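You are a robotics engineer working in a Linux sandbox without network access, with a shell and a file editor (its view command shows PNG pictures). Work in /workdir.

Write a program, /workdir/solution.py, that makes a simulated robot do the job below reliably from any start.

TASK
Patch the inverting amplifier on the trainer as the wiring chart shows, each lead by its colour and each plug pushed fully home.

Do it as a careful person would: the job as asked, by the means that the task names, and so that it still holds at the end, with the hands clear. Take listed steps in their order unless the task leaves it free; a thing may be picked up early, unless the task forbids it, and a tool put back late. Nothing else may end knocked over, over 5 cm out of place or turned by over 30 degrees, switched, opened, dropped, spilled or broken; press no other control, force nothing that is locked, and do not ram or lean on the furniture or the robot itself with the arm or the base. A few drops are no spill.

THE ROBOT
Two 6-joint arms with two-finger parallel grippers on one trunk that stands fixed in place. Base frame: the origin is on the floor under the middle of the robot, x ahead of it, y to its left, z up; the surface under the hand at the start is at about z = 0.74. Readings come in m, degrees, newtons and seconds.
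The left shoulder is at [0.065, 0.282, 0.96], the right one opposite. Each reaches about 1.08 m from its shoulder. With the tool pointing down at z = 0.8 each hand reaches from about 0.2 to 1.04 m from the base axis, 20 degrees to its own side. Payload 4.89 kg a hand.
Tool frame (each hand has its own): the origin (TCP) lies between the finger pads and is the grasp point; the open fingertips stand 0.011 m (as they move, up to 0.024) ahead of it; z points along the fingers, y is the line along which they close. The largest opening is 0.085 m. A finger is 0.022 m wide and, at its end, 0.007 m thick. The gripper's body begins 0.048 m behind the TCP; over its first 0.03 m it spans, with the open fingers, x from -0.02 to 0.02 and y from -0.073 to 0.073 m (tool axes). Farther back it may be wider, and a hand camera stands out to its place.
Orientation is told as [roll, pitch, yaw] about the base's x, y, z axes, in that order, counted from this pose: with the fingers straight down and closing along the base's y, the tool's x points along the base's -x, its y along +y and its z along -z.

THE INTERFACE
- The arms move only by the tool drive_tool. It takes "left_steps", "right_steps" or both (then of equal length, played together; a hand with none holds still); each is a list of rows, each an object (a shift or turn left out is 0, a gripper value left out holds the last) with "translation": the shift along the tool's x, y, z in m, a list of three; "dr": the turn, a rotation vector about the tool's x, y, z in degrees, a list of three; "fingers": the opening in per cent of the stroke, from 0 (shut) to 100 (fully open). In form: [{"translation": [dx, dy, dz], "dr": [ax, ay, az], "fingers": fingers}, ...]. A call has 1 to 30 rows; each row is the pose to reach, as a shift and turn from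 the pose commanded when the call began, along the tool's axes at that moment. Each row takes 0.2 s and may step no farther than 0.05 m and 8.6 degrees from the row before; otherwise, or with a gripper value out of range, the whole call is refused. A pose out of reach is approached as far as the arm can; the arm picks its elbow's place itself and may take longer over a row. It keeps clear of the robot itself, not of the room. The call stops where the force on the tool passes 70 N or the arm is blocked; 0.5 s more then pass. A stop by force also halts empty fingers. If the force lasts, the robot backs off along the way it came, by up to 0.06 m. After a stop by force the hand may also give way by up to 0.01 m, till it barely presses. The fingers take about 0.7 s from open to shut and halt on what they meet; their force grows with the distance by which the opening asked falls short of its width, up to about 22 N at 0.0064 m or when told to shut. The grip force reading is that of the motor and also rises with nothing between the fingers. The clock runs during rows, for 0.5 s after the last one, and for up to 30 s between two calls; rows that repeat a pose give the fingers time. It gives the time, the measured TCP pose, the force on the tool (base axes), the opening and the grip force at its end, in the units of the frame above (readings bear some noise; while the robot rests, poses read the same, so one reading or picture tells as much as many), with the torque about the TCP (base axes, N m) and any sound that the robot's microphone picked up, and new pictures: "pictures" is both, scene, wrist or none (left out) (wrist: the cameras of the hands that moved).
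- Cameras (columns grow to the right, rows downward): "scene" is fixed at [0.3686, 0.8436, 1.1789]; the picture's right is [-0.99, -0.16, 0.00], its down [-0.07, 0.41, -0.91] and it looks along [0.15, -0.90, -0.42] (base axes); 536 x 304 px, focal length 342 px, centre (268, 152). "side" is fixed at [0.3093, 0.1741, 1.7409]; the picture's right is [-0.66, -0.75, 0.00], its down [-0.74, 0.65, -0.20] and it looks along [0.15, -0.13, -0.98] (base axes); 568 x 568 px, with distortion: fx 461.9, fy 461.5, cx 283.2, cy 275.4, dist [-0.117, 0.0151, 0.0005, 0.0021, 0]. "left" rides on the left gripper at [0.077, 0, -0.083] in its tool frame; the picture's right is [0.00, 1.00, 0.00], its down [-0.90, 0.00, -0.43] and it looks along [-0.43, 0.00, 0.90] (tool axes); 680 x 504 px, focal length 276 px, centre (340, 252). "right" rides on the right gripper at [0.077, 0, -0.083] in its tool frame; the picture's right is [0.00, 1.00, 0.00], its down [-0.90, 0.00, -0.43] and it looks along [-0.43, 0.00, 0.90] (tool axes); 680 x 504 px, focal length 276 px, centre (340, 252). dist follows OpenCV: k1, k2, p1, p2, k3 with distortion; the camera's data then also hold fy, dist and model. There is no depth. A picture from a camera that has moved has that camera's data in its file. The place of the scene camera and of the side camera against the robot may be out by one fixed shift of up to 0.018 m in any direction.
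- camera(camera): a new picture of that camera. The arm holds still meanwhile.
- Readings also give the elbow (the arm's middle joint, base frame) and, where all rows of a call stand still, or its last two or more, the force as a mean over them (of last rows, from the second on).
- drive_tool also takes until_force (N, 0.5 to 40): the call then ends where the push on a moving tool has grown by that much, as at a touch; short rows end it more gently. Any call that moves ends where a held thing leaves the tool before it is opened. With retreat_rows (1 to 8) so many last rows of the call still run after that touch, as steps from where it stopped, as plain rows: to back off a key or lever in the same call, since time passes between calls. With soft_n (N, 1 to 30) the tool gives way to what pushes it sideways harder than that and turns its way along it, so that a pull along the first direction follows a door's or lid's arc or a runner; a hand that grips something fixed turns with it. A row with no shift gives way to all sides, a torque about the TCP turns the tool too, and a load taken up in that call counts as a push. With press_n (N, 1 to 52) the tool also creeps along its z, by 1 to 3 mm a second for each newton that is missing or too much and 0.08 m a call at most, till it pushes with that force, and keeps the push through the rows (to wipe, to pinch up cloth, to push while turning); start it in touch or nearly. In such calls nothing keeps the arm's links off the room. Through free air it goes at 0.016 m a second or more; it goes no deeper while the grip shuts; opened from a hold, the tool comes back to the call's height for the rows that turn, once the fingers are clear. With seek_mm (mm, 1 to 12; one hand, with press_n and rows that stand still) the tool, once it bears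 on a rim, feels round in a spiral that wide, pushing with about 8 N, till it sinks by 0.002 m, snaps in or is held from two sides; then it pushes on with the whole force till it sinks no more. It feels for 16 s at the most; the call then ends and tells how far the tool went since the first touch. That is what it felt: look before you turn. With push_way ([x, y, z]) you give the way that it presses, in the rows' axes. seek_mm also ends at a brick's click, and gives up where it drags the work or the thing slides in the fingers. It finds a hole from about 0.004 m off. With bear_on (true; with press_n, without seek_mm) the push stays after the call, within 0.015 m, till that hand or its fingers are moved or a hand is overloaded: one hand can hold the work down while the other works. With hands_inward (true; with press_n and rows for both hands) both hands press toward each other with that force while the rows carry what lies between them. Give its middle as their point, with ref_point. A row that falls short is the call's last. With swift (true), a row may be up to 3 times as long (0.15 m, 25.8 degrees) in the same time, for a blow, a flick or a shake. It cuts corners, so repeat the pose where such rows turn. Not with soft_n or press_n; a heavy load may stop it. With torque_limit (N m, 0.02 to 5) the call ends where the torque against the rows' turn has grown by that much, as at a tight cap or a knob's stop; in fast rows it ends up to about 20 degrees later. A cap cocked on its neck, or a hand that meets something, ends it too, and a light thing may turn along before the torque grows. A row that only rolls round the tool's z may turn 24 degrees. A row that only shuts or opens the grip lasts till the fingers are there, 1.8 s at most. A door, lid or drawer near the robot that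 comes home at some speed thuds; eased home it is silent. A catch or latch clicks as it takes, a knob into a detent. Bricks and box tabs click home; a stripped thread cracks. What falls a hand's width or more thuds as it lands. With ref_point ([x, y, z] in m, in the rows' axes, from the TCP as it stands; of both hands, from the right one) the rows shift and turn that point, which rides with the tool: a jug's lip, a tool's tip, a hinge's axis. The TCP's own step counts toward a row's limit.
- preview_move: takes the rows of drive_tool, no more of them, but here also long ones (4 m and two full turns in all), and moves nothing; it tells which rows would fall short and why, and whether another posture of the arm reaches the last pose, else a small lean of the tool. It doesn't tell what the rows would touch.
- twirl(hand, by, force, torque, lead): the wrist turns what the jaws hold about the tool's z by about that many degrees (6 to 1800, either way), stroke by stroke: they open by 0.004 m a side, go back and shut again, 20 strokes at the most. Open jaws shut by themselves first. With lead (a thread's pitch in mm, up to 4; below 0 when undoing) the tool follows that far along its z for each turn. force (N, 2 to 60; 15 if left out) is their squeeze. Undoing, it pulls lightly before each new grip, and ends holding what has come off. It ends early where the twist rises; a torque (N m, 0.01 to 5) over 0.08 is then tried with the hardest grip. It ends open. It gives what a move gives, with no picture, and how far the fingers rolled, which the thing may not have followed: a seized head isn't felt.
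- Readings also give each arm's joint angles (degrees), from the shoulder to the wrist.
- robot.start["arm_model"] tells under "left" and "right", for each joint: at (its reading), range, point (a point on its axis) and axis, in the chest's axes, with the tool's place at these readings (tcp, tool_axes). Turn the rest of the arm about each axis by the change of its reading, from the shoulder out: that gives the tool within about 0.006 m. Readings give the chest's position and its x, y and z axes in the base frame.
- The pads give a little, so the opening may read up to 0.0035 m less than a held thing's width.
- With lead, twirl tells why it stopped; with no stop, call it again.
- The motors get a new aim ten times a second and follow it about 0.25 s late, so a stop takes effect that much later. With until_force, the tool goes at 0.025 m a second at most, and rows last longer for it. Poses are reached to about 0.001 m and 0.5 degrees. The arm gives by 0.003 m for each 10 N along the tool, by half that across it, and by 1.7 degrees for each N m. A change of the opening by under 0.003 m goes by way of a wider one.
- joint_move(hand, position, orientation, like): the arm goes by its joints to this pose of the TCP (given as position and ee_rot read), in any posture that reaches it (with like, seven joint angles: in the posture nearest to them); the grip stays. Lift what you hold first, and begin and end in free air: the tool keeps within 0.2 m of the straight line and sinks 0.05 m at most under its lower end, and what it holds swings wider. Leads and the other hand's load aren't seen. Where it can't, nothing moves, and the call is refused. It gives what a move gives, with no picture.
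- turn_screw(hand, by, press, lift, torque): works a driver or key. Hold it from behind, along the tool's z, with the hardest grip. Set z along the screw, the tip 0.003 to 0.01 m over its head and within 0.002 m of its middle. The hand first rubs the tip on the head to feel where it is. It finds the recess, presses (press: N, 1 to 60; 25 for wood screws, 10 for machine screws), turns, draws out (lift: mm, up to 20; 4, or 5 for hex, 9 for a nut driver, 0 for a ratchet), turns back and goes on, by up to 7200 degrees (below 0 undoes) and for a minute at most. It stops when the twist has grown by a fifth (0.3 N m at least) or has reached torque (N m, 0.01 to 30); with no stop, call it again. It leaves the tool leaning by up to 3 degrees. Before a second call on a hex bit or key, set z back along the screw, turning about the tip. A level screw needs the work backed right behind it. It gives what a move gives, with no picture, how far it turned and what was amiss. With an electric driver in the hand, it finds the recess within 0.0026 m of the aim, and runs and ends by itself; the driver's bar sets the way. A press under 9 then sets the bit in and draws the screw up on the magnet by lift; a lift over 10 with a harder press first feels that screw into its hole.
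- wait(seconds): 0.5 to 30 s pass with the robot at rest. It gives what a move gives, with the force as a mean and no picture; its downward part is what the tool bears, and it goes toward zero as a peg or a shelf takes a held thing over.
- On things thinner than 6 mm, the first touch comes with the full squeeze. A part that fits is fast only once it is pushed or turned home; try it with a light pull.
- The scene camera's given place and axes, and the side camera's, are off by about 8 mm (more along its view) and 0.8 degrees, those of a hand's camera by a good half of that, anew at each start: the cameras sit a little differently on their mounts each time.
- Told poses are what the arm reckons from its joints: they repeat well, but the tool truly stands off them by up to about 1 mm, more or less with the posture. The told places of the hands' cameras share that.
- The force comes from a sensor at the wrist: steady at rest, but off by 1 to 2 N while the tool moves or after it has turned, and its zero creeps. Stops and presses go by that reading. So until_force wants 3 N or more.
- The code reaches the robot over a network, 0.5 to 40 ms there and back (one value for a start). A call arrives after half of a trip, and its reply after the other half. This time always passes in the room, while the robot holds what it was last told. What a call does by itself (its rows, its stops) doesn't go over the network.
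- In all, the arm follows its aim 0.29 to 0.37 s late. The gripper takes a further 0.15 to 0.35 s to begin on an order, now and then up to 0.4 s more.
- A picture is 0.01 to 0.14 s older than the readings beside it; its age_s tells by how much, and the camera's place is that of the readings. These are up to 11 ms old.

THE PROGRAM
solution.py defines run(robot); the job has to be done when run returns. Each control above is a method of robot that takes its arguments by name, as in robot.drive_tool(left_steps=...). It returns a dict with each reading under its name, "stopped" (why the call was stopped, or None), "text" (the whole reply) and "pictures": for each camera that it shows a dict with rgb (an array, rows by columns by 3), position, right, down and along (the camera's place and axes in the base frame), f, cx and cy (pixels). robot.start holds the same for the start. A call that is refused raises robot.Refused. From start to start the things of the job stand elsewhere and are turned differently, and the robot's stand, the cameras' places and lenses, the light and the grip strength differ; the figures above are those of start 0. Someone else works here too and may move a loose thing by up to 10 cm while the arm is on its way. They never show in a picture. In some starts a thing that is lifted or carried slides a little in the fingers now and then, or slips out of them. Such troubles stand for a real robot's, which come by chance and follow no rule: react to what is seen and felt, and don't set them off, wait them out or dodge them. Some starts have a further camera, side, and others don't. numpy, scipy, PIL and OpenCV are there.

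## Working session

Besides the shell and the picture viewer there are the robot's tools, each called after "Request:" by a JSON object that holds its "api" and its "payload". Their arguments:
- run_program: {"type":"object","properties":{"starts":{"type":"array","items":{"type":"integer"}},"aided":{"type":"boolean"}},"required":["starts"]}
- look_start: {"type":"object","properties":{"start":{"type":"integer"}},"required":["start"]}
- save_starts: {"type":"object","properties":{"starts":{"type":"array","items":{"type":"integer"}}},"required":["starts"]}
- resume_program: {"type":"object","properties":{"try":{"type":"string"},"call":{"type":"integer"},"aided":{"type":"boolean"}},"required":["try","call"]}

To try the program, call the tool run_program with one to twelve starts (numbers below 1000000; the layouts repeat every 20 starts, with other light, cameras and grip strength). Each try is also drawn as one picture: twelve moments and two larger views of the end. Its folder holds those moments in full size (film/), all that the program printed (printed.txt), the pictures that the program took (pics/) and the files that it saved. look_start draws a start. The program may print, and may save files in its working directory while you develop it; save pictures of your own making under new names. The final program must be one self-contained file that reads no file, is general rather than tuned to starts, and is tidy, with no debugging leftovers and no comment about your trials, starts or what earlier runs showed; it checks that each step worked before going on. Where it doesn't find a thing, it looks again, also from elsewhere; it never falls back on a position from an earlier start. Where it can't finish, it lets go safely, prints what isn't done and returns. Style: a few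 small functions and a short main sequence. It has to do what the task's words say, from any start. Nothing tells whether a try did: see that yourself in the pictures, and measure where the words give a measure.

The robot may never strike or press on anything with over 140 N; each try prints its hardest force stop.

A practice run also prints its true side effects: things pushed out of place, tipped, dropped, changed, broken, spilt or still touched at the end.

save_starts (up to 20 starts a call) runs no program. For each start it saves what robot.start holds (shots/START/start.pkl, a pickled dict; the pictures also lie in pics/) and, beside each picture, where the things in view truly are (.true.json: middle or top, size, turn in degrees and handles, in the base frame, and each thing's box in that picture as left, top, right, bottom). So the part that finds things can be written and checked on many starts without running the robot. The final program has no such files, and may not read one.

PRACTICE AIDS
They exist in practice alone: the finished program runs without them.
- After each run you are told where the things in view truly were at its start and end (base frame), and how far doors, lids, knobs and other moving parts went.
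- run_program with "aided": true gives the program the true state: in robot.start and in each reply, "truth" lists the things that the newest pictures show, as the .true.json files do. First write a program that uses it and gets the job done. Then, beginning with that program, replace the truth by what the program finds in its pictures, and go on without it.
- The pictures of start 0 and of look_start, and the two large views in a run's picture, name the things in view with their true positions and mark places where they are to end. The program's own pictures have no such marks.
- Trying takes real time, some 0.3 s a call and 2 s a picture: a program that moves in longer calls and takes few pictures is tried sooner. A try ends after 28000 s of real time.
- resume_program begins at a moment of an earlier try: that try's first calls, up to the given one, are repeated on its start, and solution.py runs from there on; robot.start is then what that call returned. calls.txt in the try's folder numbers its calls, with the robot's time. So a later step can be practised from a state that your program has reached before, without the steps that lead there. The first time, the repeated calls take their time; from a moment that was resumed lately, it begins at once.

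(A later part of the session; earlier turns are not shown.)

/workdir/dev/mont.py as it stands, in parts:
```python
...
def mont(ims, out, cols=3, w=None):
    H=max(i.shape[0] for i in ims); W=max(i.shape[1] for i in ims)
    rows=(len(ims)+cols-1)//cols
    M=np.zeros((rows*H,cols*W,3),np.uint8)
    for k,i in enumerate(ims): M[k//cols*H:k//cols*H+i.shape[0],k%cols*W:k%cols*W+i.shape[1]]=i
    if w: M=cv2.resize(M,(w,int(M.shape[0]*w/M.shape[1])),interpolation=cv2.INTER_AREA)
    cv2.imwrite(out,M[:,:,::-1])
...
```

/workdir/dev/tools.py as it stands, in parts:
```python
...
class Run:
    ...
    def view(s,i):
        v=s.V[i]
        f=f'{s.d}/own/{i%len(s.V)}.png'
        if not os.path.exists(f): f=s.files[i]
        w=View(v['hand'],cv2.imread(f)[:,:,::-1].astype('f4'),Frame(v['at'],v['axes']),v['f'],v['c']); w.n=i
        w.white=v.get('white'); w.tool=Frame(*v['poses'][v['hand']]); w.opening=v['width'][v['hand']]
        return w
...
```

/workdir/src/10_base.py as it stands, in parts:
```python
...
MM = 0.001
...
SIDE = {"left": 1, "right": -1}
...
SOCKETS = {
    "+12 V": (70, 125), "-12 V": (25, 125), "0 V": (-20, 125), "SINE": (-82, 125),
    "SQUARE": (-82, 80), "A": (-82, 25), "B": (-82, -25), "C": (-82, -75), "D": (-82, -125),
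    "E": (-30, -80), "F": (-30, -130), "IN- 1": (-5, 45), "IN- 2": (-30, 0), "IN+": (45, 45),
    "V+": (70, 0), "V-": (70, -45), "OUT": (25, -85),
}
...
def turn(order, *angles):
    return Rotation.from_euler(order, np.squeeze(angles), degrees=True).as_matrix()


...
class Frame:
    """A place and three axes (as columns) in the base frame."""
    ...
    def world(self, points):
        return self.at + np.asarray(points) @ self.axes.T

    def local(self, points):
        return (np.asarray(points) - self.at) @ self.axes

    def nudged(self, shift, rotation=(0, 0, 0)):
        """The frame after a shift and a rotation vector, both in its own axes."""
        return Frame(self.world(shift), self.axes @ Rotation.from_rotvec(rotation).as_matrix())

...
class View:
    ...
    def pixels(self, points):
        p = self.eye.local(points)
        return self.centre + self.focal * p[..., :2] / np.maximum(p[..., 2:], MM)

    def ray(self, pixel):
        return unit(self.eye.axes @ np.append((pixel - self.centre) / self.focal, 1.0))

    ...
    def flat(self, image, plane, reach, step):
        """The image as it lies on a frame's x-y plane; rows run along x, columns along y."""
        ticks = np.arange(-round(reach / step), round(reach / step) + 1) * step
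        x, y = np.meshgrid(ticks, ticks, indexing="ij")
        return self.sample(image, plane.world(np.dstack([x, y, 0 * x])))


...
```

Request:
{"api": "run_program", "payload": {"starts": [3,4,7,8,11,13,15,16,19,14]}}

```text
start 3: the program ran to its end; ended at 68 s after 46 calls; force stops 0; side effects: none; picture: runs/006_start3/film.png
truly, at the start (base frame, m): red patch lead middle [0.61, -0.221, 0.742]; red patch plug middle [0.569, -0.126, 0.745], turned 106.0 degrees; red patch plug middle [0.608, -0.118, 0.745], turned 105.0 degrees; blue patch lead middle [0.375, 0.324, 0.742]; blue patch plug middle [0.3, 0.25, 0.745], turned 65.0 degrees; blue patch plug middle [0.335, 0.232, 0.745], turned 61.0 degrees; black patch lead middle [0.487, 0.452, 0.742]; black patch plug middle [0.463, 0.352, 0.745], turned 77.0 degrees; black patch plug middle [0.503, 0.35, 0.745], turned 96.0 degrees; yellow patch lead middle [0.335, 0.477, 0.742]; yellow patch plug middle [0.33, 0.374, 0.745], turned 106.0 degrees; yellow patch plug middle [0.369, 0.38, 0.745], turned 100.0 degrees; green patch lead middle [0.481, -0.226, 0.742]; green patch plug middle [0.445, -0.13, 0.745], turned 90.0 degrees; green patch plug middle [0.485, -0.124, 0.745], turned 107.0 degrees; orange patch lead middle [0.62, 0.467, 0.742]
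truly, at the end (base frame, m): red patch lead middle [0.61, -0.221, 0.742]; red patch plug middle [0.569, -0.126, 0.745], turned 106.0 degrees; red patch plug middle [0.608, -0.118, 0.745], turned 105.0 degrees; blue patch lead middle [0.375, 0.324, 0.742]; blue patch plug middle [0.3, 0.25, 0.745], turned 65.0 degrees; blue patch plug middle [0.335, 0.232, 0.745], turned 61.0 degrees; black patch lead middle [0.487, 0.452, 0.742]; black patch plug middle [0.463, 0.352, 0.745], turned 77.0 degrees; black patch plug middle [0.503, 0.35, 0.745], turned 96.0 degrees; yellow patch lead middle [0.335, 0.477, 0.742]; yellow patch plug middle [0.33, 0.374, 0.745], turned 106.0 degrees; yellow patch plug middle [0.369, 0.38, 0.745], turned 100.0 degrees; green patch lead middle [0.481, -0.226, 0.742]; green patch plug middle [0.445, -0.13, 0.745], turned 90.0 degrees; green patch plug middle [0.485, -0.124, 0.745], turned 107.0 degrees; orange patch lead middle [0.62, 0.467, 0.742]

start 4: the program ran to its end; ended at 67 s after 46 calls; force stops 0; side effects: none; picture: runs/006_start4/film.png
truly, at the start (base frame, m): red patch lead middle [0.573, -0.245, 0.743]; red patch plug middle [0.575, -0.147, 0.745], turned -113.0 degrees; red patch plug middle [0.611, -0.144, 0.745], turned 85.0 degrees; blue patch lead middle [0.474, 0.443, 0.742]; blue patch plug middle [0.453, 0.342, 0.745], turned 99.0 degrees; blue patch plug middle [0.492, 0.342, 0.745], turned 84.0 degrees; black patch lead middle [0.55, 0.49, 0.742]; black patch plug middle [0.549, 0.387, 0.745], turned 90.0 degrees; black patch plug middle [0.588, 0.394, 0.745], turned 109.0 degrees; yellow patch lead middle [0.393, 0.511, 0.742]; yellow patch plug middle [0.351, 0.416, 0.745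], turned 86.0 degrees; yellow patch plug middle [0.39, 0.408, 0.745], turned 71.0 degrees; green patch lead middle [0.523, -0.231, 0.744]; green patch plug middle [0.488, -0.133, 0.745], turned 83.0 degrees; green patch plug middle [0.528, -0.129, 0.745], turned -180.0 degrees; orange patch lead middle [0.699, 0.463, 0.742]
truly, at the end (base frame, m): red patch lead middle [0.573, -0.245, 0.743]; red patch plug middle [0.575, -0.147, 0.745], turned -113.0 degrees; red patch plug middle [0.611, -0.144, 0.745], turned 85.0 degrees; blue patch lead middle [0.474, 0.443, 0.742]; blue patch plug middle [0.453, 0.342, 0.745], turned 99.0 degrees; blue patch plug middle [0.492, 0.342, 0.745], turned 84.0 degrees; black patch lead middle [0.55, 0.49, 0.742]; black patch plug middle [0.549, 0.387, 0.745], turned 90.0 degrees; black patch plug middle [0.588, 0.394, 0.745], turned 109.0 degrees; yellow patch lead middle [0.393, 0.511, 0.742]; yellow patch plug middle [0.351, 0.416, 0.745], turned 86.0 degrees; yellow patch plug middle [0.39, 0.408, 0.745], turned 71.0 degrees; green patch lead middle [0.523, -0.231, 0.744]; green patch plug middle [0.488, -0.133, 0.745], turned 83.0 degrees; green patch plug middle [0.528, -0.129, 0.745], turned -180.0 degrees; orange patch lead middle [0.699, 0.463, 0.742]

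start 7: the program ran to its end; ended at 66 s after 46 calls; force stops 0; side effects: none; picture: runs/006_start7/film.png
truly, at the start (base frame, m): red patch lead middle [0.649, -0.374, 0.743]; red patch plug middle [0.7, -0.287, 0.745], turned -132.0 degrees; red patch plug middle [0.723, -0.302, 0.745], turned 64.0 degrees; blue patch lead middle [0.539, 0.313, 0.742]; blue patch plug middle [0.554, 0.211, 0.745], turned 119.0 degrees; blue patch plug middle [0.591, 0.224, 0.745], turned 105.0 degrees; black patch lead middle [0.639, 0.339, 0.742]; black patch plug middle [0.641, 0.236, 0.745], turned 92.0 degrees; black patch plug middle [0.68, 0.244, 0.745], turned 110.0 degrees; yellow patch lead middle [0.432, 0.297, 0.742]; yellow patch plug middle [0.456, 0.197, 0.745], turned 140.0 degrees; yellow patch plug middle [0.492, 0.214, 0.745], turned 126.0 degrees; green patch lead middle [0.623, -0.365, 0.744]; green patch plug middle [0.603, -0.272, 0.745], turned 110.0 degrees; green patch plug middle [0.646, -0.258, 0.745], turned 99.0 degrees; orange patch lead middle [0.761, 0.34, 0.742]
truly, at the end (base frame, m): red patch lead middle [0.649, -0.374, 0.743]; red patch plug middle [0.7, -0.287, 0.745], turned -132.0 degrees; red patch plug middle [0.723, -0.302, 0.745], turned 64.0 degrees; blue patch lead middle [0.539, 0.313, 0.742]; blue patch plug middle [0.554, 0.211, 0.745], turned 119.0 degrees; blue patch plug middle [0.591, 0.224, 0.745], turned 105.0 degrees; black patch lead middle [0.639, 0.339, 0.742]; black patch plug middle [0.641, 0.236, 0.745], turned 92.0 degrees; black patch plug middle [0.68, 0.244, 0.745], turned 110.0 degrees; yellow patch lead middle [0.432, 0.297, 0.742]; yellow patch plug middle [0.456, 0.197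, 0.745], turned 140.0 degrees; yellow patch plug middle [0.492, 0.214, 0.745], turned 126.0 degrees; green patch lead middle [0.623, -0.365, 0.744]; green patch plug middle [0.603, -0.272, 0.745], turned 110.0 degrees; green patch plug middle [0.646, -0.258, 0.745], turned 99.0 degrees; orange patch lead middle [0.761, 0.34, 0.742]

start 8: the program ran to its end; ended at 66 s after 46 calls; force stops 0; side effects: none; picture: runs/006_start8/film.png
truly, at the start (base frame, m): red patch lead middle [0.484, -0.273, 0.742]; red patch plug middle [0.492, -0.169, 0.745], turned 79.0 degrees; red patch plug middle [0.527, -0.182, 0.745], turned 117.0 degrees; blue patch lead middle [0.423, 0.433, 0.743]; blue patch plug middle [0.354, 0.356, 0.745], turned 31.0 degrees; blue patch plug middle [0.389, 0.336, 0.745], turned -6.0 degrees; black patch lead middle [0.471, 0.464, 0.744]; black patch plug middle [0.443, 0.366, 0.745], turned -95.0 degrees; black patch plug middle [0.478, 0.361, 0.745], turned -170.0 degrees; yellow patch lead middle [0.26, 0.471, 0.742]; yellow patch plug middle [0.264, 0.368, 0.745], turned 112.0 degrees; yellow patch plug middle [0.303, 0.377, 0.745], turned 97.0 degrees; green patch lead middle [0.411, -0.309, 0.742]; green patch plug middle [0.391, -0.197, 0.745], turned 91.0 degrees; green patch plug middle [0.432, -0.222, 0.745], turned -156.0 degrees; orange patch lead middle [0.517, 0.468, 0.742]
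truly, at the end (base frame, m): red patch lead middle [0.484, -0.273, 0.742]; red patch plug middle [0.492, -0.169, 0.745], turned 79.0 degrees; red patch plug middle [0.527, -0.182, 0.745], turned 117.0 degrees; blue patch lead middle [0.423, 0.433, 0.743]; blue patch plug middle [0.354, 0.356, 0.745], turned 31.0 degrees; blue patch plug middle [0.389, 0.336, 0.745], turned -6.0 degrees; black patch lead middle [0.471, 0.464, 0.744]; black patch plug middle [0.443, 0.366, 0.745], turned -95.0 degrees; black patch plug middle [0.478, 0.361, 0.745], turned -170.0 degrees; yellow patch lead middle [0.26, 0.471, 0.742]; yellow patch plug middle [0.264, 0.368, 0.745], turned 112.0 degrees; yellow patch plug middle [0.303, 0.377, 0.745], turned 97.0 degrees; green patch lead middle [0.411, -0.309, 0.742]; green patch plug middle [0.391, -0.197, 0.745], turned 91.0 degrees; green patch plug middle [0.432, -0.222, 0.745], turned -156.0 degrees; orange patch lead middle [0.517, 0.468, 0.742]

start 11: the program ran to its end; ended at 65 s after 46 calls; force stops 0; side effects: none; picture: runs/006_start11/film.png
truly, at the start (base frame, m): red patch lead middle [0.665, -0.37, 0.744]; red patch plug middle [0.657, -0.268, 0.745], turned -167.0 degrees; red patch plug middle [0.697, -0.272, 0.745], turned 158.0 degrees; blue patch lead middle [0.524, 0.314, 0.744]; blue patch plug middle [0.516, 0.214, 0.745], turned 179.0 degrees; blue patch plug middle [0.556, 0.214, 0.745], turned 137.0 degrees; black patch lead middle [0.603, 0.312, 0.743]; black patch plug middle [0.592, 0.209, 0.745], turned 95.0 degrees; black patch plug middle [0.631, 0.214, 0.745], turned -94.0 degrees; yellow patch lead middle [0.464, 0.34, 0.743]; yellow patch plug middle [0.403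, 0.253, 0.745], turned 89.0 degrees; yellow patch plug middle [0.438, 0.244, 0.745], turned -136.0 degrees; green patch lead middle [0.617, -0.379, 0.742]; green patch plug middle [0.55, -0.302, 0.745], turned 112.0 degrees; green patch plug middle [0.585, -0.282, 0.745], turned 134.0 degrees; orange patch lead middle [0.644, 0.313, 0.743]
truly, at the end (base frame, m): red patch lead middle [0.665, -0.37, 0.744]; red patch plug middle [0.657, -0.268, 0.745], turned -167.0 degrees; red patch plug middle [0.697, -0.272, 0.745], turned 158.0 degrees; blue patch lead middle [0.524, 0.314, 0.744]; blue patch plug middle [0.516, 0.214, 0.745], turned 179.0 degrees; blue patch plug middle [0.556, 0.214, 0.745], turned 137.0 degrees; black patch lead middle [0.603, 0.312, 0.743]; black patch plug middle [0.592, 0.209, 0.745], turned 95.0 degrees; black patch plug middle [0.631, 0.214, 0.745], turned -94.0 degrees; yellow patch lead middle [0.464, 0.34, 0.743]; yellow patch plug middle [0.403, 0.253, 0.745], turned 89.0 degrees; yellow patch plug middle [0.438, 0.244, 0.745], turned -136.0 degrees; green patch lead middle [0.617, -0.379, 0.742]; green patch plug middle [0.55, -0.302, 0.745], turned 112.0 degrees; green patch plug middle [0.585, -0.282, 0.745], turned 134.0 degrees; orange patch lead middle [0.644, 0.313, 0.743]

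start 13: the program ran to its end; ended at 65 s after 46 calls; force stops 0; side effects: none; picture: runs/006_start13/film.png
truly, at the start (base frame, m): red patch lead middle [0.584, -0.336, 0.742]; red patch plug middle [0.535, -0.245, 0.745], turned 111.0 degrees; red patch plug middle [0.573, -0.234, 0.745], turned 110.0 degrees; blue patch lead middle [0.402, 0.341, 0.744]; blue patch plug middle [0.401, 0.232, 0.745], turned 13.0 degrees; blue patch plug middle [0.436, 0.252, 0.745], turned 29.0 degrees; black patch lead middle [0.472, 0.326, 0.742]; black patch plug middle [0.495, 0.226, 0.745], turned 119.0 degrees; black patch plug middle [0.531, 0.242, 0.745], turned 133.0 degrees; yellow patch lead middle [0.365, 0.37, 0.742]; yellow patch plug middle [0.314, 0.281, 0.745], turned 72.0 degrees; yellow patch plug middle [0.352, 0.268, 0.745], turned 101.0 degrees; green patch lead middle [0.447, -0.37, 0.742]; green patch plug middle [0.452, -0.267, 0.745], turned 67.0 degrees; green patch plug middle [0.491, -0.277, 0.745], turned 83.0 degrees; orange patch lead middle [0.642, 0.342, 0.742]
truly, at the end (base frame, m): red patch lead middle [0.584, -0.336, 0.742]; red patch plug middle [0.535, -0.245, 0.745], turned 111.0 degrees; red patch plug middle [0.573, -0.234, 0.745], turned 110.0 degrees; blue patch lead middle [0.402, 0.341, 0.744]; blue patch plug middle [0.401, 0.232, 0.745], turned 13.0 degrees; blue patch plug middle [0.436, 0.252, 0.745], turned 29.0 degrees; black patch lead middle [0.472, 0.326, 0.742]; black patch plug middle [0.495, 0.226, 0.745], turned 119.0 degrees; black patch plug middle [0.531, 0.242, 0.745], turned 133.0 degrees; yellow patch lead middle [0.365, 0.37, 0.742]; yellow patch plug middle [0.314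, 0.281, 0.745], turned 72.0 degrees; yellow patch plug middle [0.352, 0.268, 0.745], turned 101.0 degrees; green patch lead middle [0.447, -0.37, 0.742]; green patch plug middle [0.452, -0.267, 0.745], turned 67.0 degrees; green patch plug middle [0.491, -0.277, 0.745], turned 83.0 degrees; orange patch lead middle [0.642, 0.342, 0.742]

start 15: the program ran to its end; ended at 34 s after 21 calls; force stops 0; side effects: none; picture: runs/006_start15/film.png
truly, at the start (base frame, m): red patch lead middle [0.68, -0.188, 0.742]; red patch plug middle [0.686, -0.085, 0.745], turned 78.0 degrees; red patch plug middle [0.725, -0.096, 0.745], turned 80.0 degrees; blue patch lead middle [0.578, 0.527, 0.742]; blue patch plug middle [0.568, 0.425, 0.745], turned 105.0 degrees; blue patch plug middle [0.607, 0.428, 0.745], turned 90.0 degrees; black patch lead middle [0.655, 0.494, 0.742]; black patch plug middle [0.653, 0.391, 0.745], turned 89.0 degrees; black patch plug middle [0.692, 0.398, 0.745], turned 108.0 degrees; yellow patch lead middle [0.436, 0.477, 0.742]; yellow patch plug middle [0.446, 0.374, 0.745], turned 117.0 degrees; yellow patch plug middle [0.484, 0.386, 0.745], turned 103.0 degrees; green patch lead middle [0.622, -0.19, 0.743]; green patch plug middle [0.589, -0.093, 0.745], turned 23.0 degrees; green patch plug middle [0.628, -0.087, 0.745], turned 22.0 degrees; orange patch lead middle [0.789, 0.486, 0.742]
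truly, at the end (base frame, m): red patch lead middle [0.68, -0.188, 0.742]; red patch plug middle [0.686, -0.085, 0.745], turned 78.0 degrees; red patch plug middle [0.725, -0.096, 0.745], turned 80.0 degrees; blue patch lead middle [0.578, 0.527, 0.742]; blue patch plug middle [0.568, 0.425, 0.745], turned 105.0 degrees; blue patch plug middle [0.607, 0.428, 0.745], turned 90.0 degrees; black patch lead middle [0.655, 0.494, 0.742]; black patch plug middle [0.653, 0.391, 0.745], turned 89.0 degrees; black patch plug middle [0.692, 0.398, 0.745], turned 108.0 degrees; yellow patch lead middle [0.436, 0.477, 0.742]; yellow patch plug middle [0.446, 0.374, 0.745], turned 117.0 degrees; yellow patch plug middle [0.484, 0.386, 0.745], turned 103.0 degrees; green patch lead middle [0.622, -0.19, 0.743]; green patch plug middle [0.589, -0.093, 0.745], turned 23.0 degrees; green patch plug middle [0.628, -0.087, 0.745], turned 22.0 degrees; orange patch lead middle [0.789, 0.486, 0.742]
ine 292, in calibrate
    view = arms.look_from(hand, viewpoint(panel.at, side * heading, slant, distance))
  File "solution.py", line 203, in look_from
    self.move({hand: pose}, fingers=fingers)
    ~~~~~~~~~^^^^^^^^^^^^^^^^^^^^^^^^^^^^^^^
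  File "solution.py", line 187, in move
    raise Trouble(f"the {hand} hand fell short of its aim")
<run_path>.Trouble: the right hand fell short of its aim

start 16: the program ran to its end; ended at 66 s after 46 calls; force stops 0; side effects: none; picture: runs/006_start16/film.png
truly, at the start (base frame, m): red patch lead middle [0.507, -0.283, 0.742]; red patch plug middle [0.525, -0.181, 0.745], turned 68.0 degrees; red patch plug middle [0.562, -0.196, 0.745], turned 72.0 degrees; blue patch lead middle [0.431, 0.427, 0.742]; blue patch plug middle [0.395, 0.331, 0.745], turned 90.0 degrees; blue patch plug middle [0.434, 0.324, 0.745], turned 76.0 degrees; black patch lead middle [0.539, 0.449, 0.742]; black patch plug middle [0.48, 0.365, 0.745], turned 56.0 degrees; black patch plug middle [0.516, 0.349, 0.745], turned 74.0 degrees; yellow patch lead middle [0.337, 0.469, 0.742]; yellow patch plug middle [0.301, 0.373, 0.745], turned 90.0 degrees; yellow patch plug middle [0.34, 0.366, 0.745], turned 74.0 degrees; green patch lead middle [0.458, -0.243, 0.743]; green patch plug middle [0.449, -0.145, 0.745], turned -117.0 degrees; green patch plug middle [0.485, -0.14, 0.745], turned 105.0 degrees; orange patch lead middle [0.625, 0.426, 0.742]
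truly, at the end (base frame, m): red patch lead middle [0.507, -0.283, 0.742]; red patch plug middle [0.525, -0.181, 0.745], turned 68.0 degrees; red patch plug middle [0.562, -0.196, 0.745], turned 72.0 degrees; blue patch lead middle [0.431, 0.427, 0.742]; blue patch plug middle [0.395, 0.331, 0.745], turned 90.0 degrees; blue patch plug middle [0.434, 0.324, 0.745], turned 76.0 degrees; black patch lead middle [0.539, 0.449, 0.742]; black patch plug middle [0.48, 0.365, 0.745], turned 56.0 degrees; black patch plug middle [0.516, 0.349, 0.745], turned 74.0 degrees; yellow patch lead middle [0.337, 0.469, 0.742]; yellow patch plug middle [0.301, 0.373, 0.745], turned 90.0 degrees; yellow patch plug middle [0.34, 0.366, 0.745], turned 74.0 degrees; green patch lead middle [0.458, -0.243, 0.743]; green patch plug middle [0.449, -0.145, 0.745], turned -117.0 degrees; green patch plug middle [0.485, -0.14, 0.745], turned 105.0 degrees; orange patch lead middle [0.625, 0.426, 0.742]

start 19: the program ran to its end; ended at 65 s after 46 calls; force stops 0; side effects: none; picture: runs/006_start19/film.png
truly, at the start (base frame, m): red patch lead middle [0.5, -0.375, 0.742]; red patch plug middle [0.512, -0.272, 0.745], turned 76.0 degrees; red patch plug middle [0.55, -0.285, 0.745], turned 74.0 degrees; blue patch lead middle [0.382, 0.367, 0.742]; blue patch plug middle [0.354, 0.268, 0.745], turned 95.0 degrees; blue patch plug middle [0.394, 0.265, 0.745], turned 80.0 degrees; black patch lead middle [0.443, 0.285, 0.742]; black patch plug middle [0.398, 0.193, 0.745], turned 65.0 degrees; black patch plug middle [0.436, 0.183, 0.745], turned 83.0 degrees; yellow patch lead middle [0.213, 0.297, 0.741]; yellow patch plug middle [0.254, 0.203,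 0.745], turned -131.0 degrees; yellow patch plug middle [0.287, 0.226, 0.745], turned -160.0 degrees; green patch lead middle [0.38, -0.383, 0.742]; green patch plug middle [0.397, -0.282, 0.745], turned 60.0 degrees; green patch plug middle [0.435, -0.296, 0.745], turned 76.0 degrees; orange patch lead middle [0.657, 0.298, 0.742]
truly, at the end (base frame, m): red patch lead middle [0.5, -0.375, 0.742]; red patch plug middle [0.512, -0.272, 0.745], turned 76.0 degrees; red patch plug middle [0.55, -0.285, 0.745], turned 74.0 degrees; blue patch lead middle [0.382, 0.367, 0.742]; blue patch plug middle [0.354, 0.268, 0.745], turned 95.0 degrees; blue patch plug middle [0.394, 0.265, 0.745], turned 80.0 degrees; black patch lead middle [0.443, 0.285, 0.742]; black patch plug middle [0.398, 0.193, 0.745], turned 65.0 degrees; black patch plug middle [0.436, 0.183, 0.745], turned 83.0 degrees; yellow patch lead middle [0.213, 0.297, 0.741]; yellow patch plug middle [0.254, 0.203, 0.745], turned -131.0 degrees; yellow patch plug middle [0.287, 0.226, 0.745], turned -160.0 degrees; green patch lead middle [0.38, -0.383, 0.742]; green patch plug middle [0.397, -0.282, 0.745], turned 60.0 degrees; green patch plug middle [0.435, -0.296, 0.745], turned 76.0 degrees; orange patch lead middle [0.657, 0.298, 0.742]

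start 14: the program ran to its end; ended at 66 s after 46 calls; force stops 0; side effects: none; picture: runs/006_start14/film.png
truly, at the start (base frame, m): red patch lead middle [0.565, -0.249, 0.742]; red patch plug middle [0.556, -0.147, 0.745], turned 88.0 degrees; red patch plug middle [0.596, -0.151, 0.745], turned 86.0 degrees; blue patch lead middle [0.383, 0.451, 0.742]; blue patch plug middle [0.369, 0.349, 0.745], turned 103.0 degrees; blue patch plug middle [0.408, 0.351, 0.745], turned 88.0 degrees; black patch lead middle [0.455, 0.426, 0.742]; black patch plug middle [0.452, 0.323, 0.745], turned 89.0 degrees; black patch plug middle [0.491, 0.33, 0.745], turned 107.0 degrees; yellow patch lead middle [0.253, 0.447, 0.742]; yellow patch plug middle [0.239, 0.345, 0.745], turned 103.0 degrees; yellow patch plug middle [0.279, 0.348, 0.745], turned 87.0 degrees; green patch lead middle [0.368, -0.254, 0.742]; green patch plug middle [0.387, -0.153, 0.745], turned 59.0 degrees; green patch plug middle [0.424, -0.168, 0.745], turned 75.0 degrees; orange patch lead middle [0.543, 0.426, 0.742]
truly, at the end (base frame, m): red patch lead middle [0.565, -0.249, 0.742]; red patch plug middle [0.556, -0.147, 0.745], turned 88.0 degrees; red patch plug middle [0.596, -0.151, 0.745], turned 86.0 degrees; blue patch lead middle [0.383, 0.451, 0.742]; blue patch plug middle [0.369, 0.349, 0.745], turned 103.0 degrees; blue patch plug middle [0.408, 0.351, 0.745], turned 88.0 degrees; black patch lead middle [0.455, 0.426, 0.742]; black patch plug middle [0.452, 0.323, 0.745], turned 89.0 degrees; black patch plug middle [0.491, 0.33, 0.745], turned 107.0 degrees; yellow patch lead middle [0.253, 0.447, 0.742]; yellow patch plug middle [0.239, 0.345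, 0.745], turned 103.0 degrees; yellow patch plug middle [0.279, 0.348, 0.745], turned 87.0 degrees; green patch lead middle [0.368, -0.254, 0.742]; green patch plug middle [0.387, -0.153, 0.745], turned 59.0 degrees; green patch plug middle [0.424, -0.168, 0.745], turned 75.0 degrees; orange patch lead middle [0.543, 0.426, 0.742]
```

```bash
cd /workdir; grep -h "< calibrate" runs/006_*/log.txt; grep -h leant runs/006_*/log.txt | head -5; grep -B3 -m1 '^\[.*! ' runs/006_start15/log.txt|cut -c1-200; python - <<'EOF'
import sys; sys.path.insert(0,'dev'); from tools import *
ims=[]
for s,i in ((3,-4),(8,-2),(11,-2),(19,-6),(7,-1),(16,-5),(4,-1),(14,-5),(7,-8)):
    ims.append(Run(f'006_start{s}').im(i)[:420])
mont(ims,'v/m.png',3)
EOF
```

```text
[32] < calibrate F([ 0.5965 -0.0169  0.7896] z[0. 0. 1.] h1.9) cpu6.9
[32] < calibrate F([ 0.4266 -0.0108  0.79  ] z[0. 0. 1.] h4.2) cpu6.9
[32] < calibrate F([0.3743 0.0755 0.7907] z[0. 0. 1.] h1.8) cpu6.7
[32] < calibrate F([0.4449 0.0957 0.7904] z[0. 0. 1.] h-7.5) cpu7.5
[32] < calibrate F([ 0.4127 -0.0315  0.7897] z[0. 0. 1.] h0.4) cpu7.0
[32] < calibrate F([0.503  0.1049 0.791 ] z[0. 0. 1.] h-5.2) cpu6.7
[32] < calibrate F([0.4813 0.1228 0.7904] z[0. 0. 1.] h3.8) cpu7.0
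[32] < calibrate F([ 0.6392 -0.0196  0.7898] z[0. 0. 1.] h4.1) cpu6.8
[32] < calibrate F([0.3782 0.0928 0.7902] z[0. 0. 1.] h-4.4) cpu6.9
[20] > find_layout [V8, F([0.618 0.139 0.79 ] z[0. 0. 1.] h-7.0)]
[20] < find_layout [11.83, F([0.6145 0.1435 0.79  ] z[0. 0. 1.] h-6.0)] cpu0.1
[21]   drive t34 r [0.65, 0.1305, 0.9683] F[0.7, 1.2, -1.8] w0.0853   {'right hand out of reach, approached as far as the arm can': 'row 10 (row 10: joint 3 at its end (1 is at the shoulder); short by
[21] !  calibrate Trouble('the right hand fell short of its aim')
```

View /workdir/v/m.png

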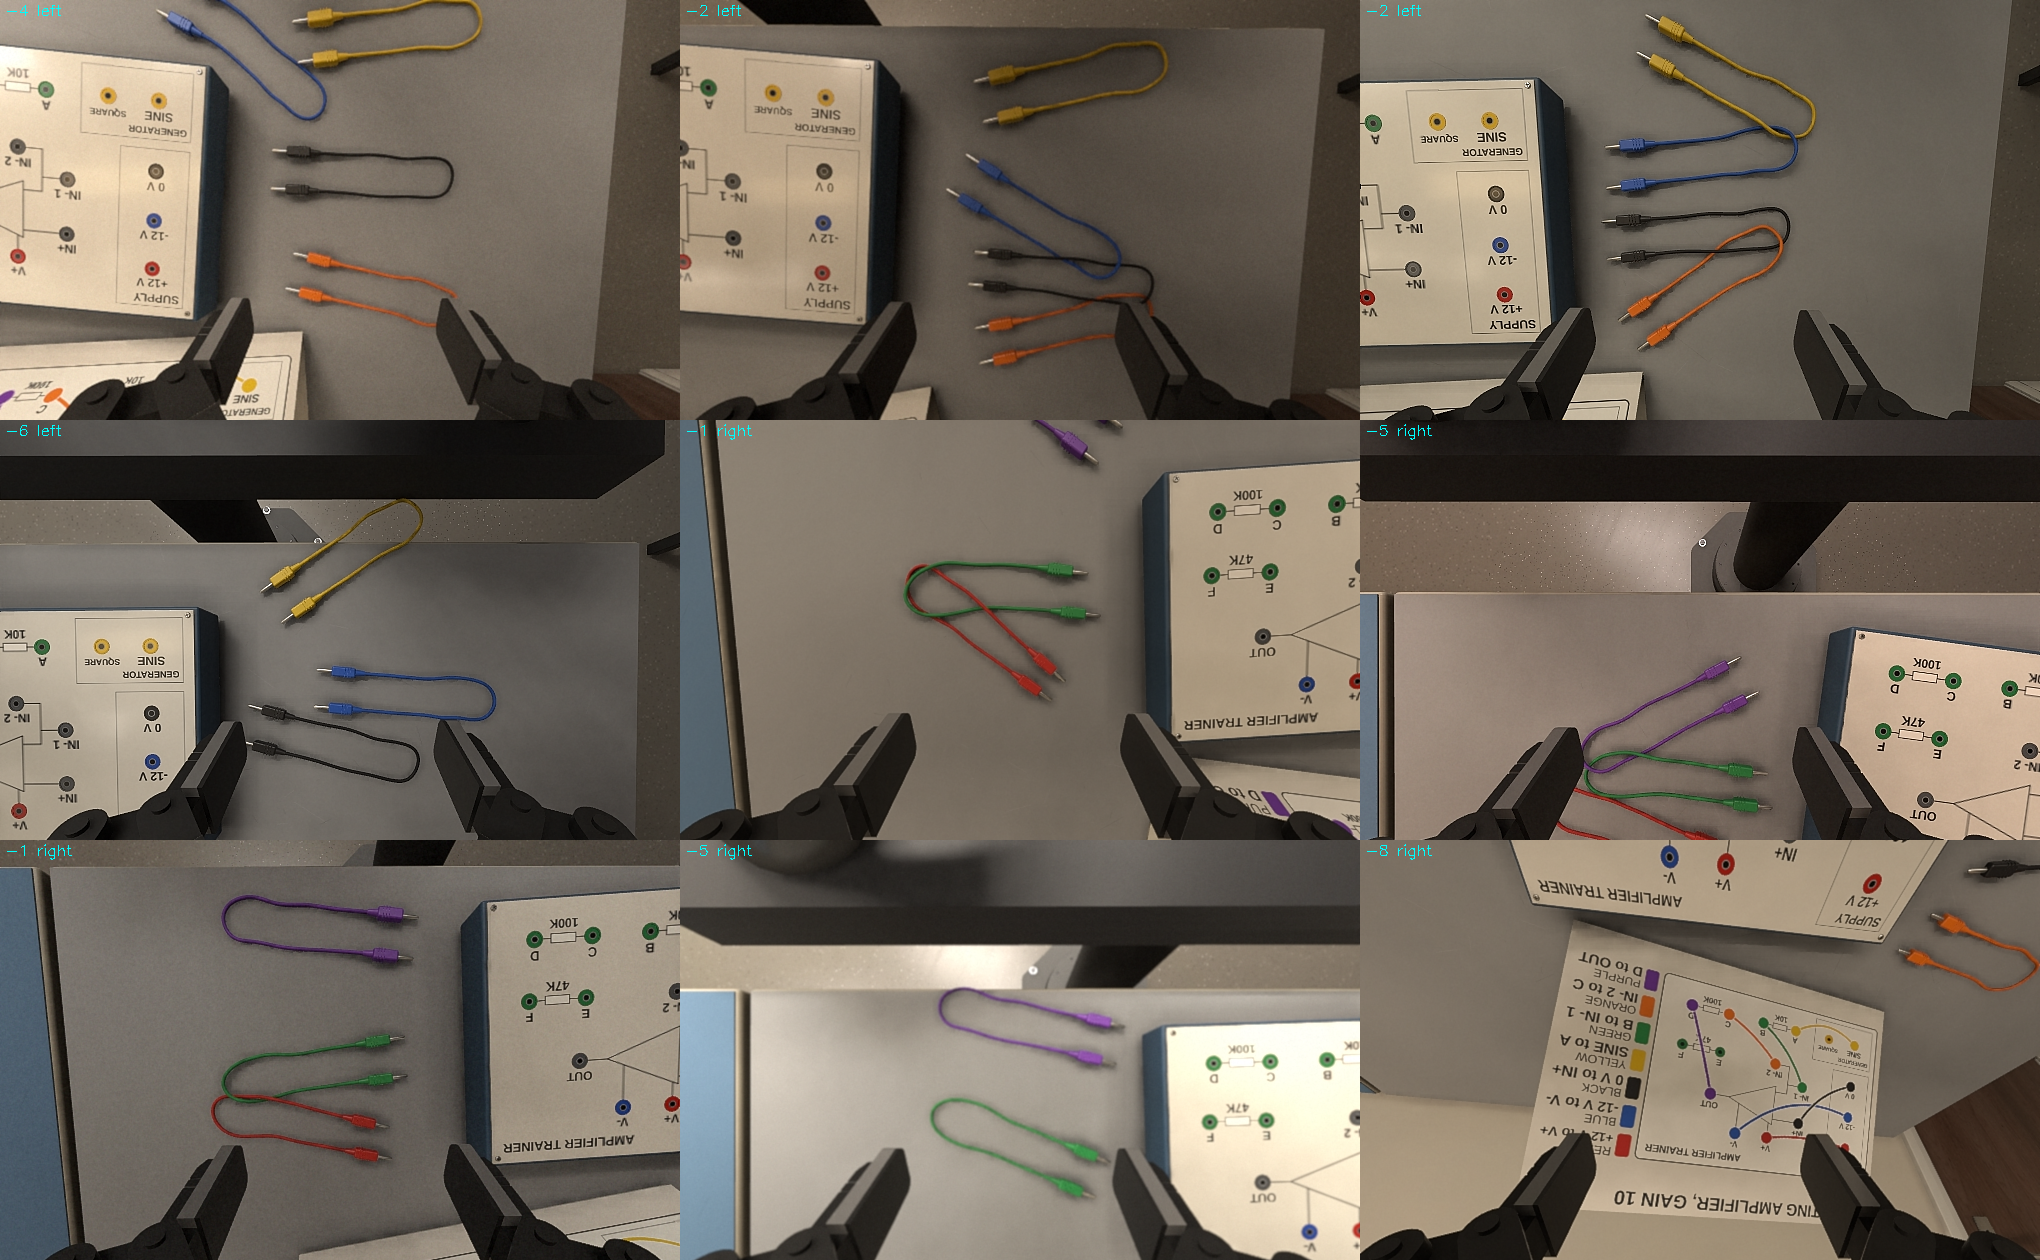

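```bash
cd /workdir; cat > dev/m3.py <<'EOF'
import sys; sys.path.insert(0,'dev'); from tools import *
r=Run('006_start7'); v=r.view(-8); v2=r.view(-7)
px={'D':(332,164),'C':(369,174),'B':(403,182),'A':(436,191),'SINE':(494,205),'IN- 2':(415,223),'IN- 1':(442,247),'0 V':(490,246),'-12 V':(487,277),'OUT':(350,253),'V-':(374,293),'V+':(406,297),'IN+':(438,283),'F':(322,204)}
def hit(v,uv,z): d=v.ray(np.array(uv,float)); return v.eye.at+d*(z-v.eye.at[2])/d[2]
a,b=hit(v,(214,81),0.74),hit(v,(523,171),0.74); print(a,b,np.linalg.norm(a-b))
P=np.array([(*SOCKETS[k],0) for k in px])*MM; U=np.array(list(px.values()),float)
def fr(x): return Frame(x[:3],turn('yz',-x[4],x[3]))
def res(x):
    f=fr(x); return np.r_[(v.pixels(f.world(P*x[5]))-U).ravel(), f.local(np.array([a,b]))[:,2]*1000]
s=least_squares(res,[0.85,0,0.84,-10,50,0.9]); print(s.x,abs(s.fun).max()); f=fr(s.x); print(f.local(np.array([a,b])))
ims=[np.ascontiguousarray(w.flat(w.rgb,f,0.3,MM*0.75)[::-1,::-1].astype('u1')[120:680]) for w in (v,v2)]
for im in ims:
    cv2.drawMarker(im,(400,280),(255,0,255))
mont(ims,'v/m.png',2)
# beam
r=Run('006_start19'); v=r.view(-6)
for row in (36,79,123): print(row,[hit(v,(340,row),z)[0].round(3) for z in (0.74,0.76,0.78,0.7975)])
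r=Run('006_start14'); v=r.view(-5)
for row in (67,105,149): print(row,[hit(v,(340,row),z)[0].round(3) for z in (0.74,0.76,0.78,0.7975)])
EOF
python dev/m3.py
```

```text
[ 0.7996 -0.1594  0.74  ] [0.8488 0.2615 0.74  ] 0.42378391559830736
[ 0.8997  0.0926  0.8588 -6.7466 59.476   0.947 ] 0.7128730714151175
[[-0.1378 -0.262  -0.0002]
 [-0.1381  0.1618  0.0002]]
36 [np.float64(0.12), np.float64(0.135), np.float64(0.151), np.float64(0.164)]
79 [np.float64(0.167), np.float64(0.179), np.float64(0.191), np.float64(0.201)]
123 [np.float64(0.214), np.float64(0.223), np.float64(0.232), np.float64(0.24)]
67 [np.float64(0.124), np.float64(0.138), np.float64(0.151), np.float64(0.163)]
105 [np.float64(0.165), np.float64(0.176), np.float64(0.186), np.float64(0.196)]
149 [np.float64(0.213), np.float64(0.22), np.float64(0.227), np.float64(0.234)]
```

View /workdir/v/m.png

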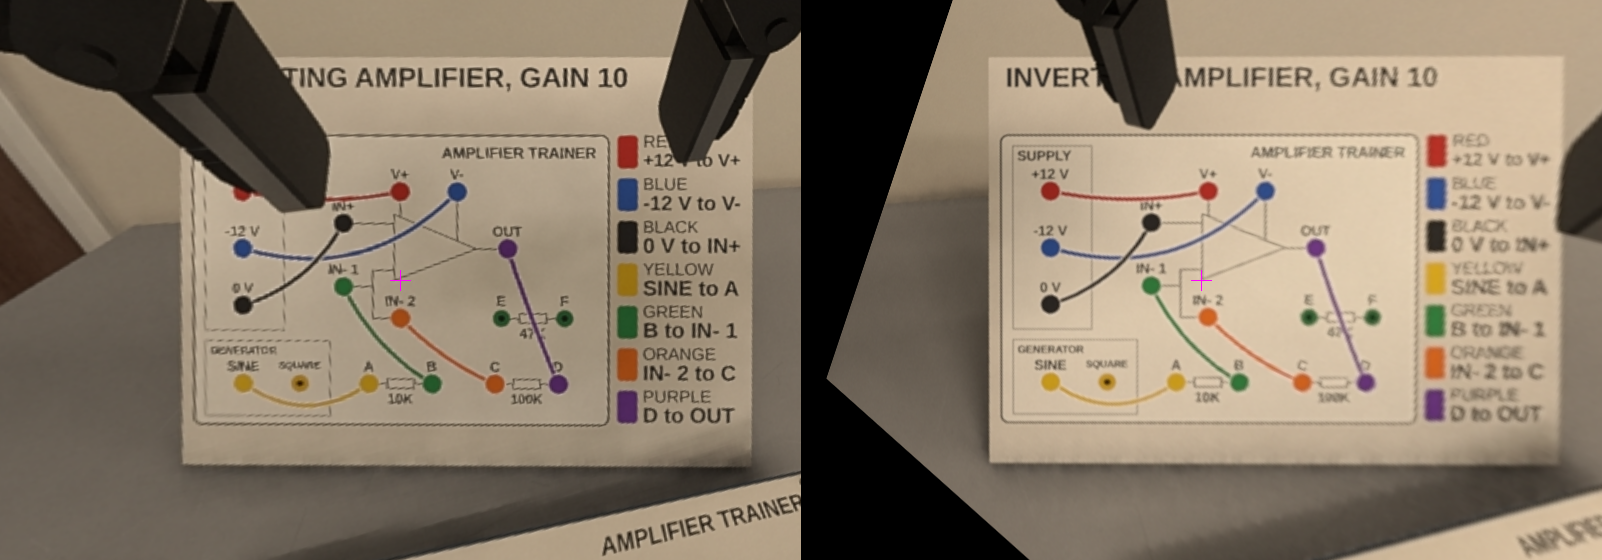

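```bash
cd /workdir; cat > dev/m4.py <<'EOF'
import sys,json; sys.path.insert(0,'dev'); from tools import *
S={}
for s in (3,4,7,8,11,13,14,16,19):
    r=Run(f'006_start{s}'); n=[x for x in r.notes if x[0]=='panel'][0]; P=Frame(n[1],n[2])
    th={}
    for f in glob.glob(f'shots/{s}/pics/*.true.json'):
        for t in json.load(open(f))['things']:
            if 'plug' in t['name']: th[(t['name'].split()[0],tuple(t['centre']))]=t
    for h in SIDE:
        ws=[]
        for i in range(1,15):
            v=r.view(i)
            if v.hand==h: ws.append(np.median(v.flat(v.rgb,P,0.1,2*MM).reshape(-1,3),0))
        ws=np.array(ws); q=ws/ws[:,1:2]; w=np.median(q,0)
        tb=[]
        for i in range(len(r.V)-6,len(r.V)-2):
            v=r.view(i)
            if v.hand!=h: continue
            tb.append(np.median(v.flat(v.rgb,P.nudged([0,SIDE[h]*0.33,-0.05]),0.08,2*MM).reshape(-1,3),0))
            for (c,p) in th:
                p=np.array(p)+[0,SIDE[h]*0.003,0]; u=v.pixels(p)
                if 20<u[0]<660 and 20<u[1]<290 and (p[1]-P.at[1])*SIDE[h]>0:
                    S.setdefault(c,[]).append(np.r_[np.median(v.flat(v.rgb,Frame(p,np.eye(3)),0.003,MM).reshape(-1,3),0)/w,tb[-1][1]])
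        print(s,h,'white',w.round(2),'sd',q.std(0).round(3),'G',ws[:,1].min(),ws[:,1].max(),'table',(tb[1]/w).round(), 'cal',(n[3][h]*1000).round(1))
for c,a in S.items():
    a=np.array(a); hsv=cv2.cvtColor(a[None,:,:3].astype('f4'),cv2.COLOR_RGB2HSV)[0]; hsv[:,0]=(hsv[:,0]+30)%360-30; hsv[:,2]/=a[:,3]
    print(c,np.median(a,0).round(),np.percentile(hsv,[0,50,100],axis=0).T.round(2).tolist())
EOF
python dev/m4.py
```

```text
3 left white [1.11 1.   0.85] sd [0.002 0.    0.001] G 173.80469 198.48438 table [112. 112. 118.] cal [-2.6  1.5 -8.8  6.3  3.5 -2.3]
3 right white [1.09 1.   0.87] sd [0.001 0.    0.001] G 162.54102 189.22754 table [134. 138. 145.] cal [ 1.   1.6  4.9 -3.9 -5.5  6.3]
4 left white [1.13 1.   0.87] sd [0.002 0.    0.001] G 167.15625 199.1914 table [92. 93. 99.] cal [-0.3 -0.1 -5.3 -1.6  5.9 -4.2]
4 right white [1.08 1.   0.88] sd [0.002 0.    0.002] G 111.59277 140.46777 table [89. 91. 95.] cal [-3.9  0.8  1.3  3.4  8.2  2.3]
7 left white [1.12 1.   0.84] sd [0.001 0.    0.001] G 149.73047 171.0586 table [89. 91. 96.] cal [-6.2  1.8 -1.9 -2.   4.   4.7]
7 right white [1.11 1.   0.84] sd [0.001 0.    0.004] G 139.46875 164.1416 table [104. 104. 110.] cal [ 1.2  4.5  6.2 -6.9 -3.  -3.2]
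8 left white [1.13 1.   0.83] sd [0.002 0.    0.005] G 126.15625 162.4375 table [70. 72. 76.] cal [ 2.1  0.8  2.1  2.8 -2.6 -3.6]
8 right white [1.06 1.   0.85] sd [0.002 0.    0.005] G 142.1211 165.8125 table [110. 113. 119.] cal [-3.5  1.   2.3  1.2 -5.3 -1.6]
11 left white [1.09 1.   0.85] sd [0.001 0.    0.002] G 141.3125 173.57617 table [ 93.  94. 100.] cal [  1.8  -2.    2.5   2.4   0.  -10.6]
11 right white [1.1  1.   0.82] sd [0.001 0.    0.003] G 130.36914 149.10547 table [103. 105. 111.] cal [ 2.5 -0.6  7.7 -4.6 -2.2  1. ]
13 left white [1.1  1.   0.85] sd [0.001 0.    0.001] G 175.0 187.5 table [111. 114. 122.] cal [-0.6  1.1 -3.1 -5.4  1.9  6.4]
13 right white [1.09 1.   0.86] sd [0.001 0.    0.003] G 147.14941 169.67578 table [134. 137. 145.] cal [1.7 7.7 8.8 0.7 6.4 1.5]
14 left white [1.1  1.   0.86] sd [0.003 0.    0.001] G 191.0 207.0 table [ 95.  96. 103.] cal [ 0.8  2.4 -5.3 -2.9 -6.8 14.1]
14 right white [1.08 1.   0.87] sd [0.005 0.    0.002] G 216.25 233.0 table [159. 164. 173.] cal [ 5.  -0.8  3.7  5.1 -9.5  2.6]
16 left white [1.1 1.  0.9] sd [0.001 0.    0.001] G 153.79688 169.27344 table [79. 81. 87.] cal [ 6.3  0.6  4.2  7.8 -4.4  5.1]
16 right white [1.16 1.   0.85] sd [0.002 0.    0.003] G 150.0 174.9873 table [113. 116. 123.] cal [ 4.  -0.6  7.8 -3.6  4.7  1. ]
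19 left white [1.07 1.   0.88] sd [0.001 0.    0.004] G 156.55078 174.09375 table [102. 105. 115.] cal [-0.6 -0.9 -4.6 -6.2  2.   3. ]
19 right white [1.14 1.   0.82] sd [0.003 0.    0.004] G 126.0 152.98926 table [ 96.  98. 104.] cal [-2.7 -0.6 10.   1.1 -2.  -6. ]
blue [ 49.  73. 146.  96.] [[223.23, 224.84, 226.45], [0.48, 0.65, 0.74], [1.42, 1.54, 1.75]]
black [40. 39. 39. 94.] [[-21.87, 13.79, 325.17], [0.02, 0.03, 0.06], [0.32, 0.42, 0.55]]
yellow [151. 129.  48.  96.] [[45.19, 47.51, 48.92], [0.59, 0.68, 0.79], [1.23, 1.56, 1.76]]
green [ 45. 111.  66. 105.] [[136.4, 138.4, 139.35], [0.5, 0.58, 0.63], [0.91, 1.0, 1.12]]
red [135.  38.  33. 104.] [[2.66, 2.95, 3.13], [0.74, 0.75, 0.76], [1.13, 1.25, 1.3]]
```

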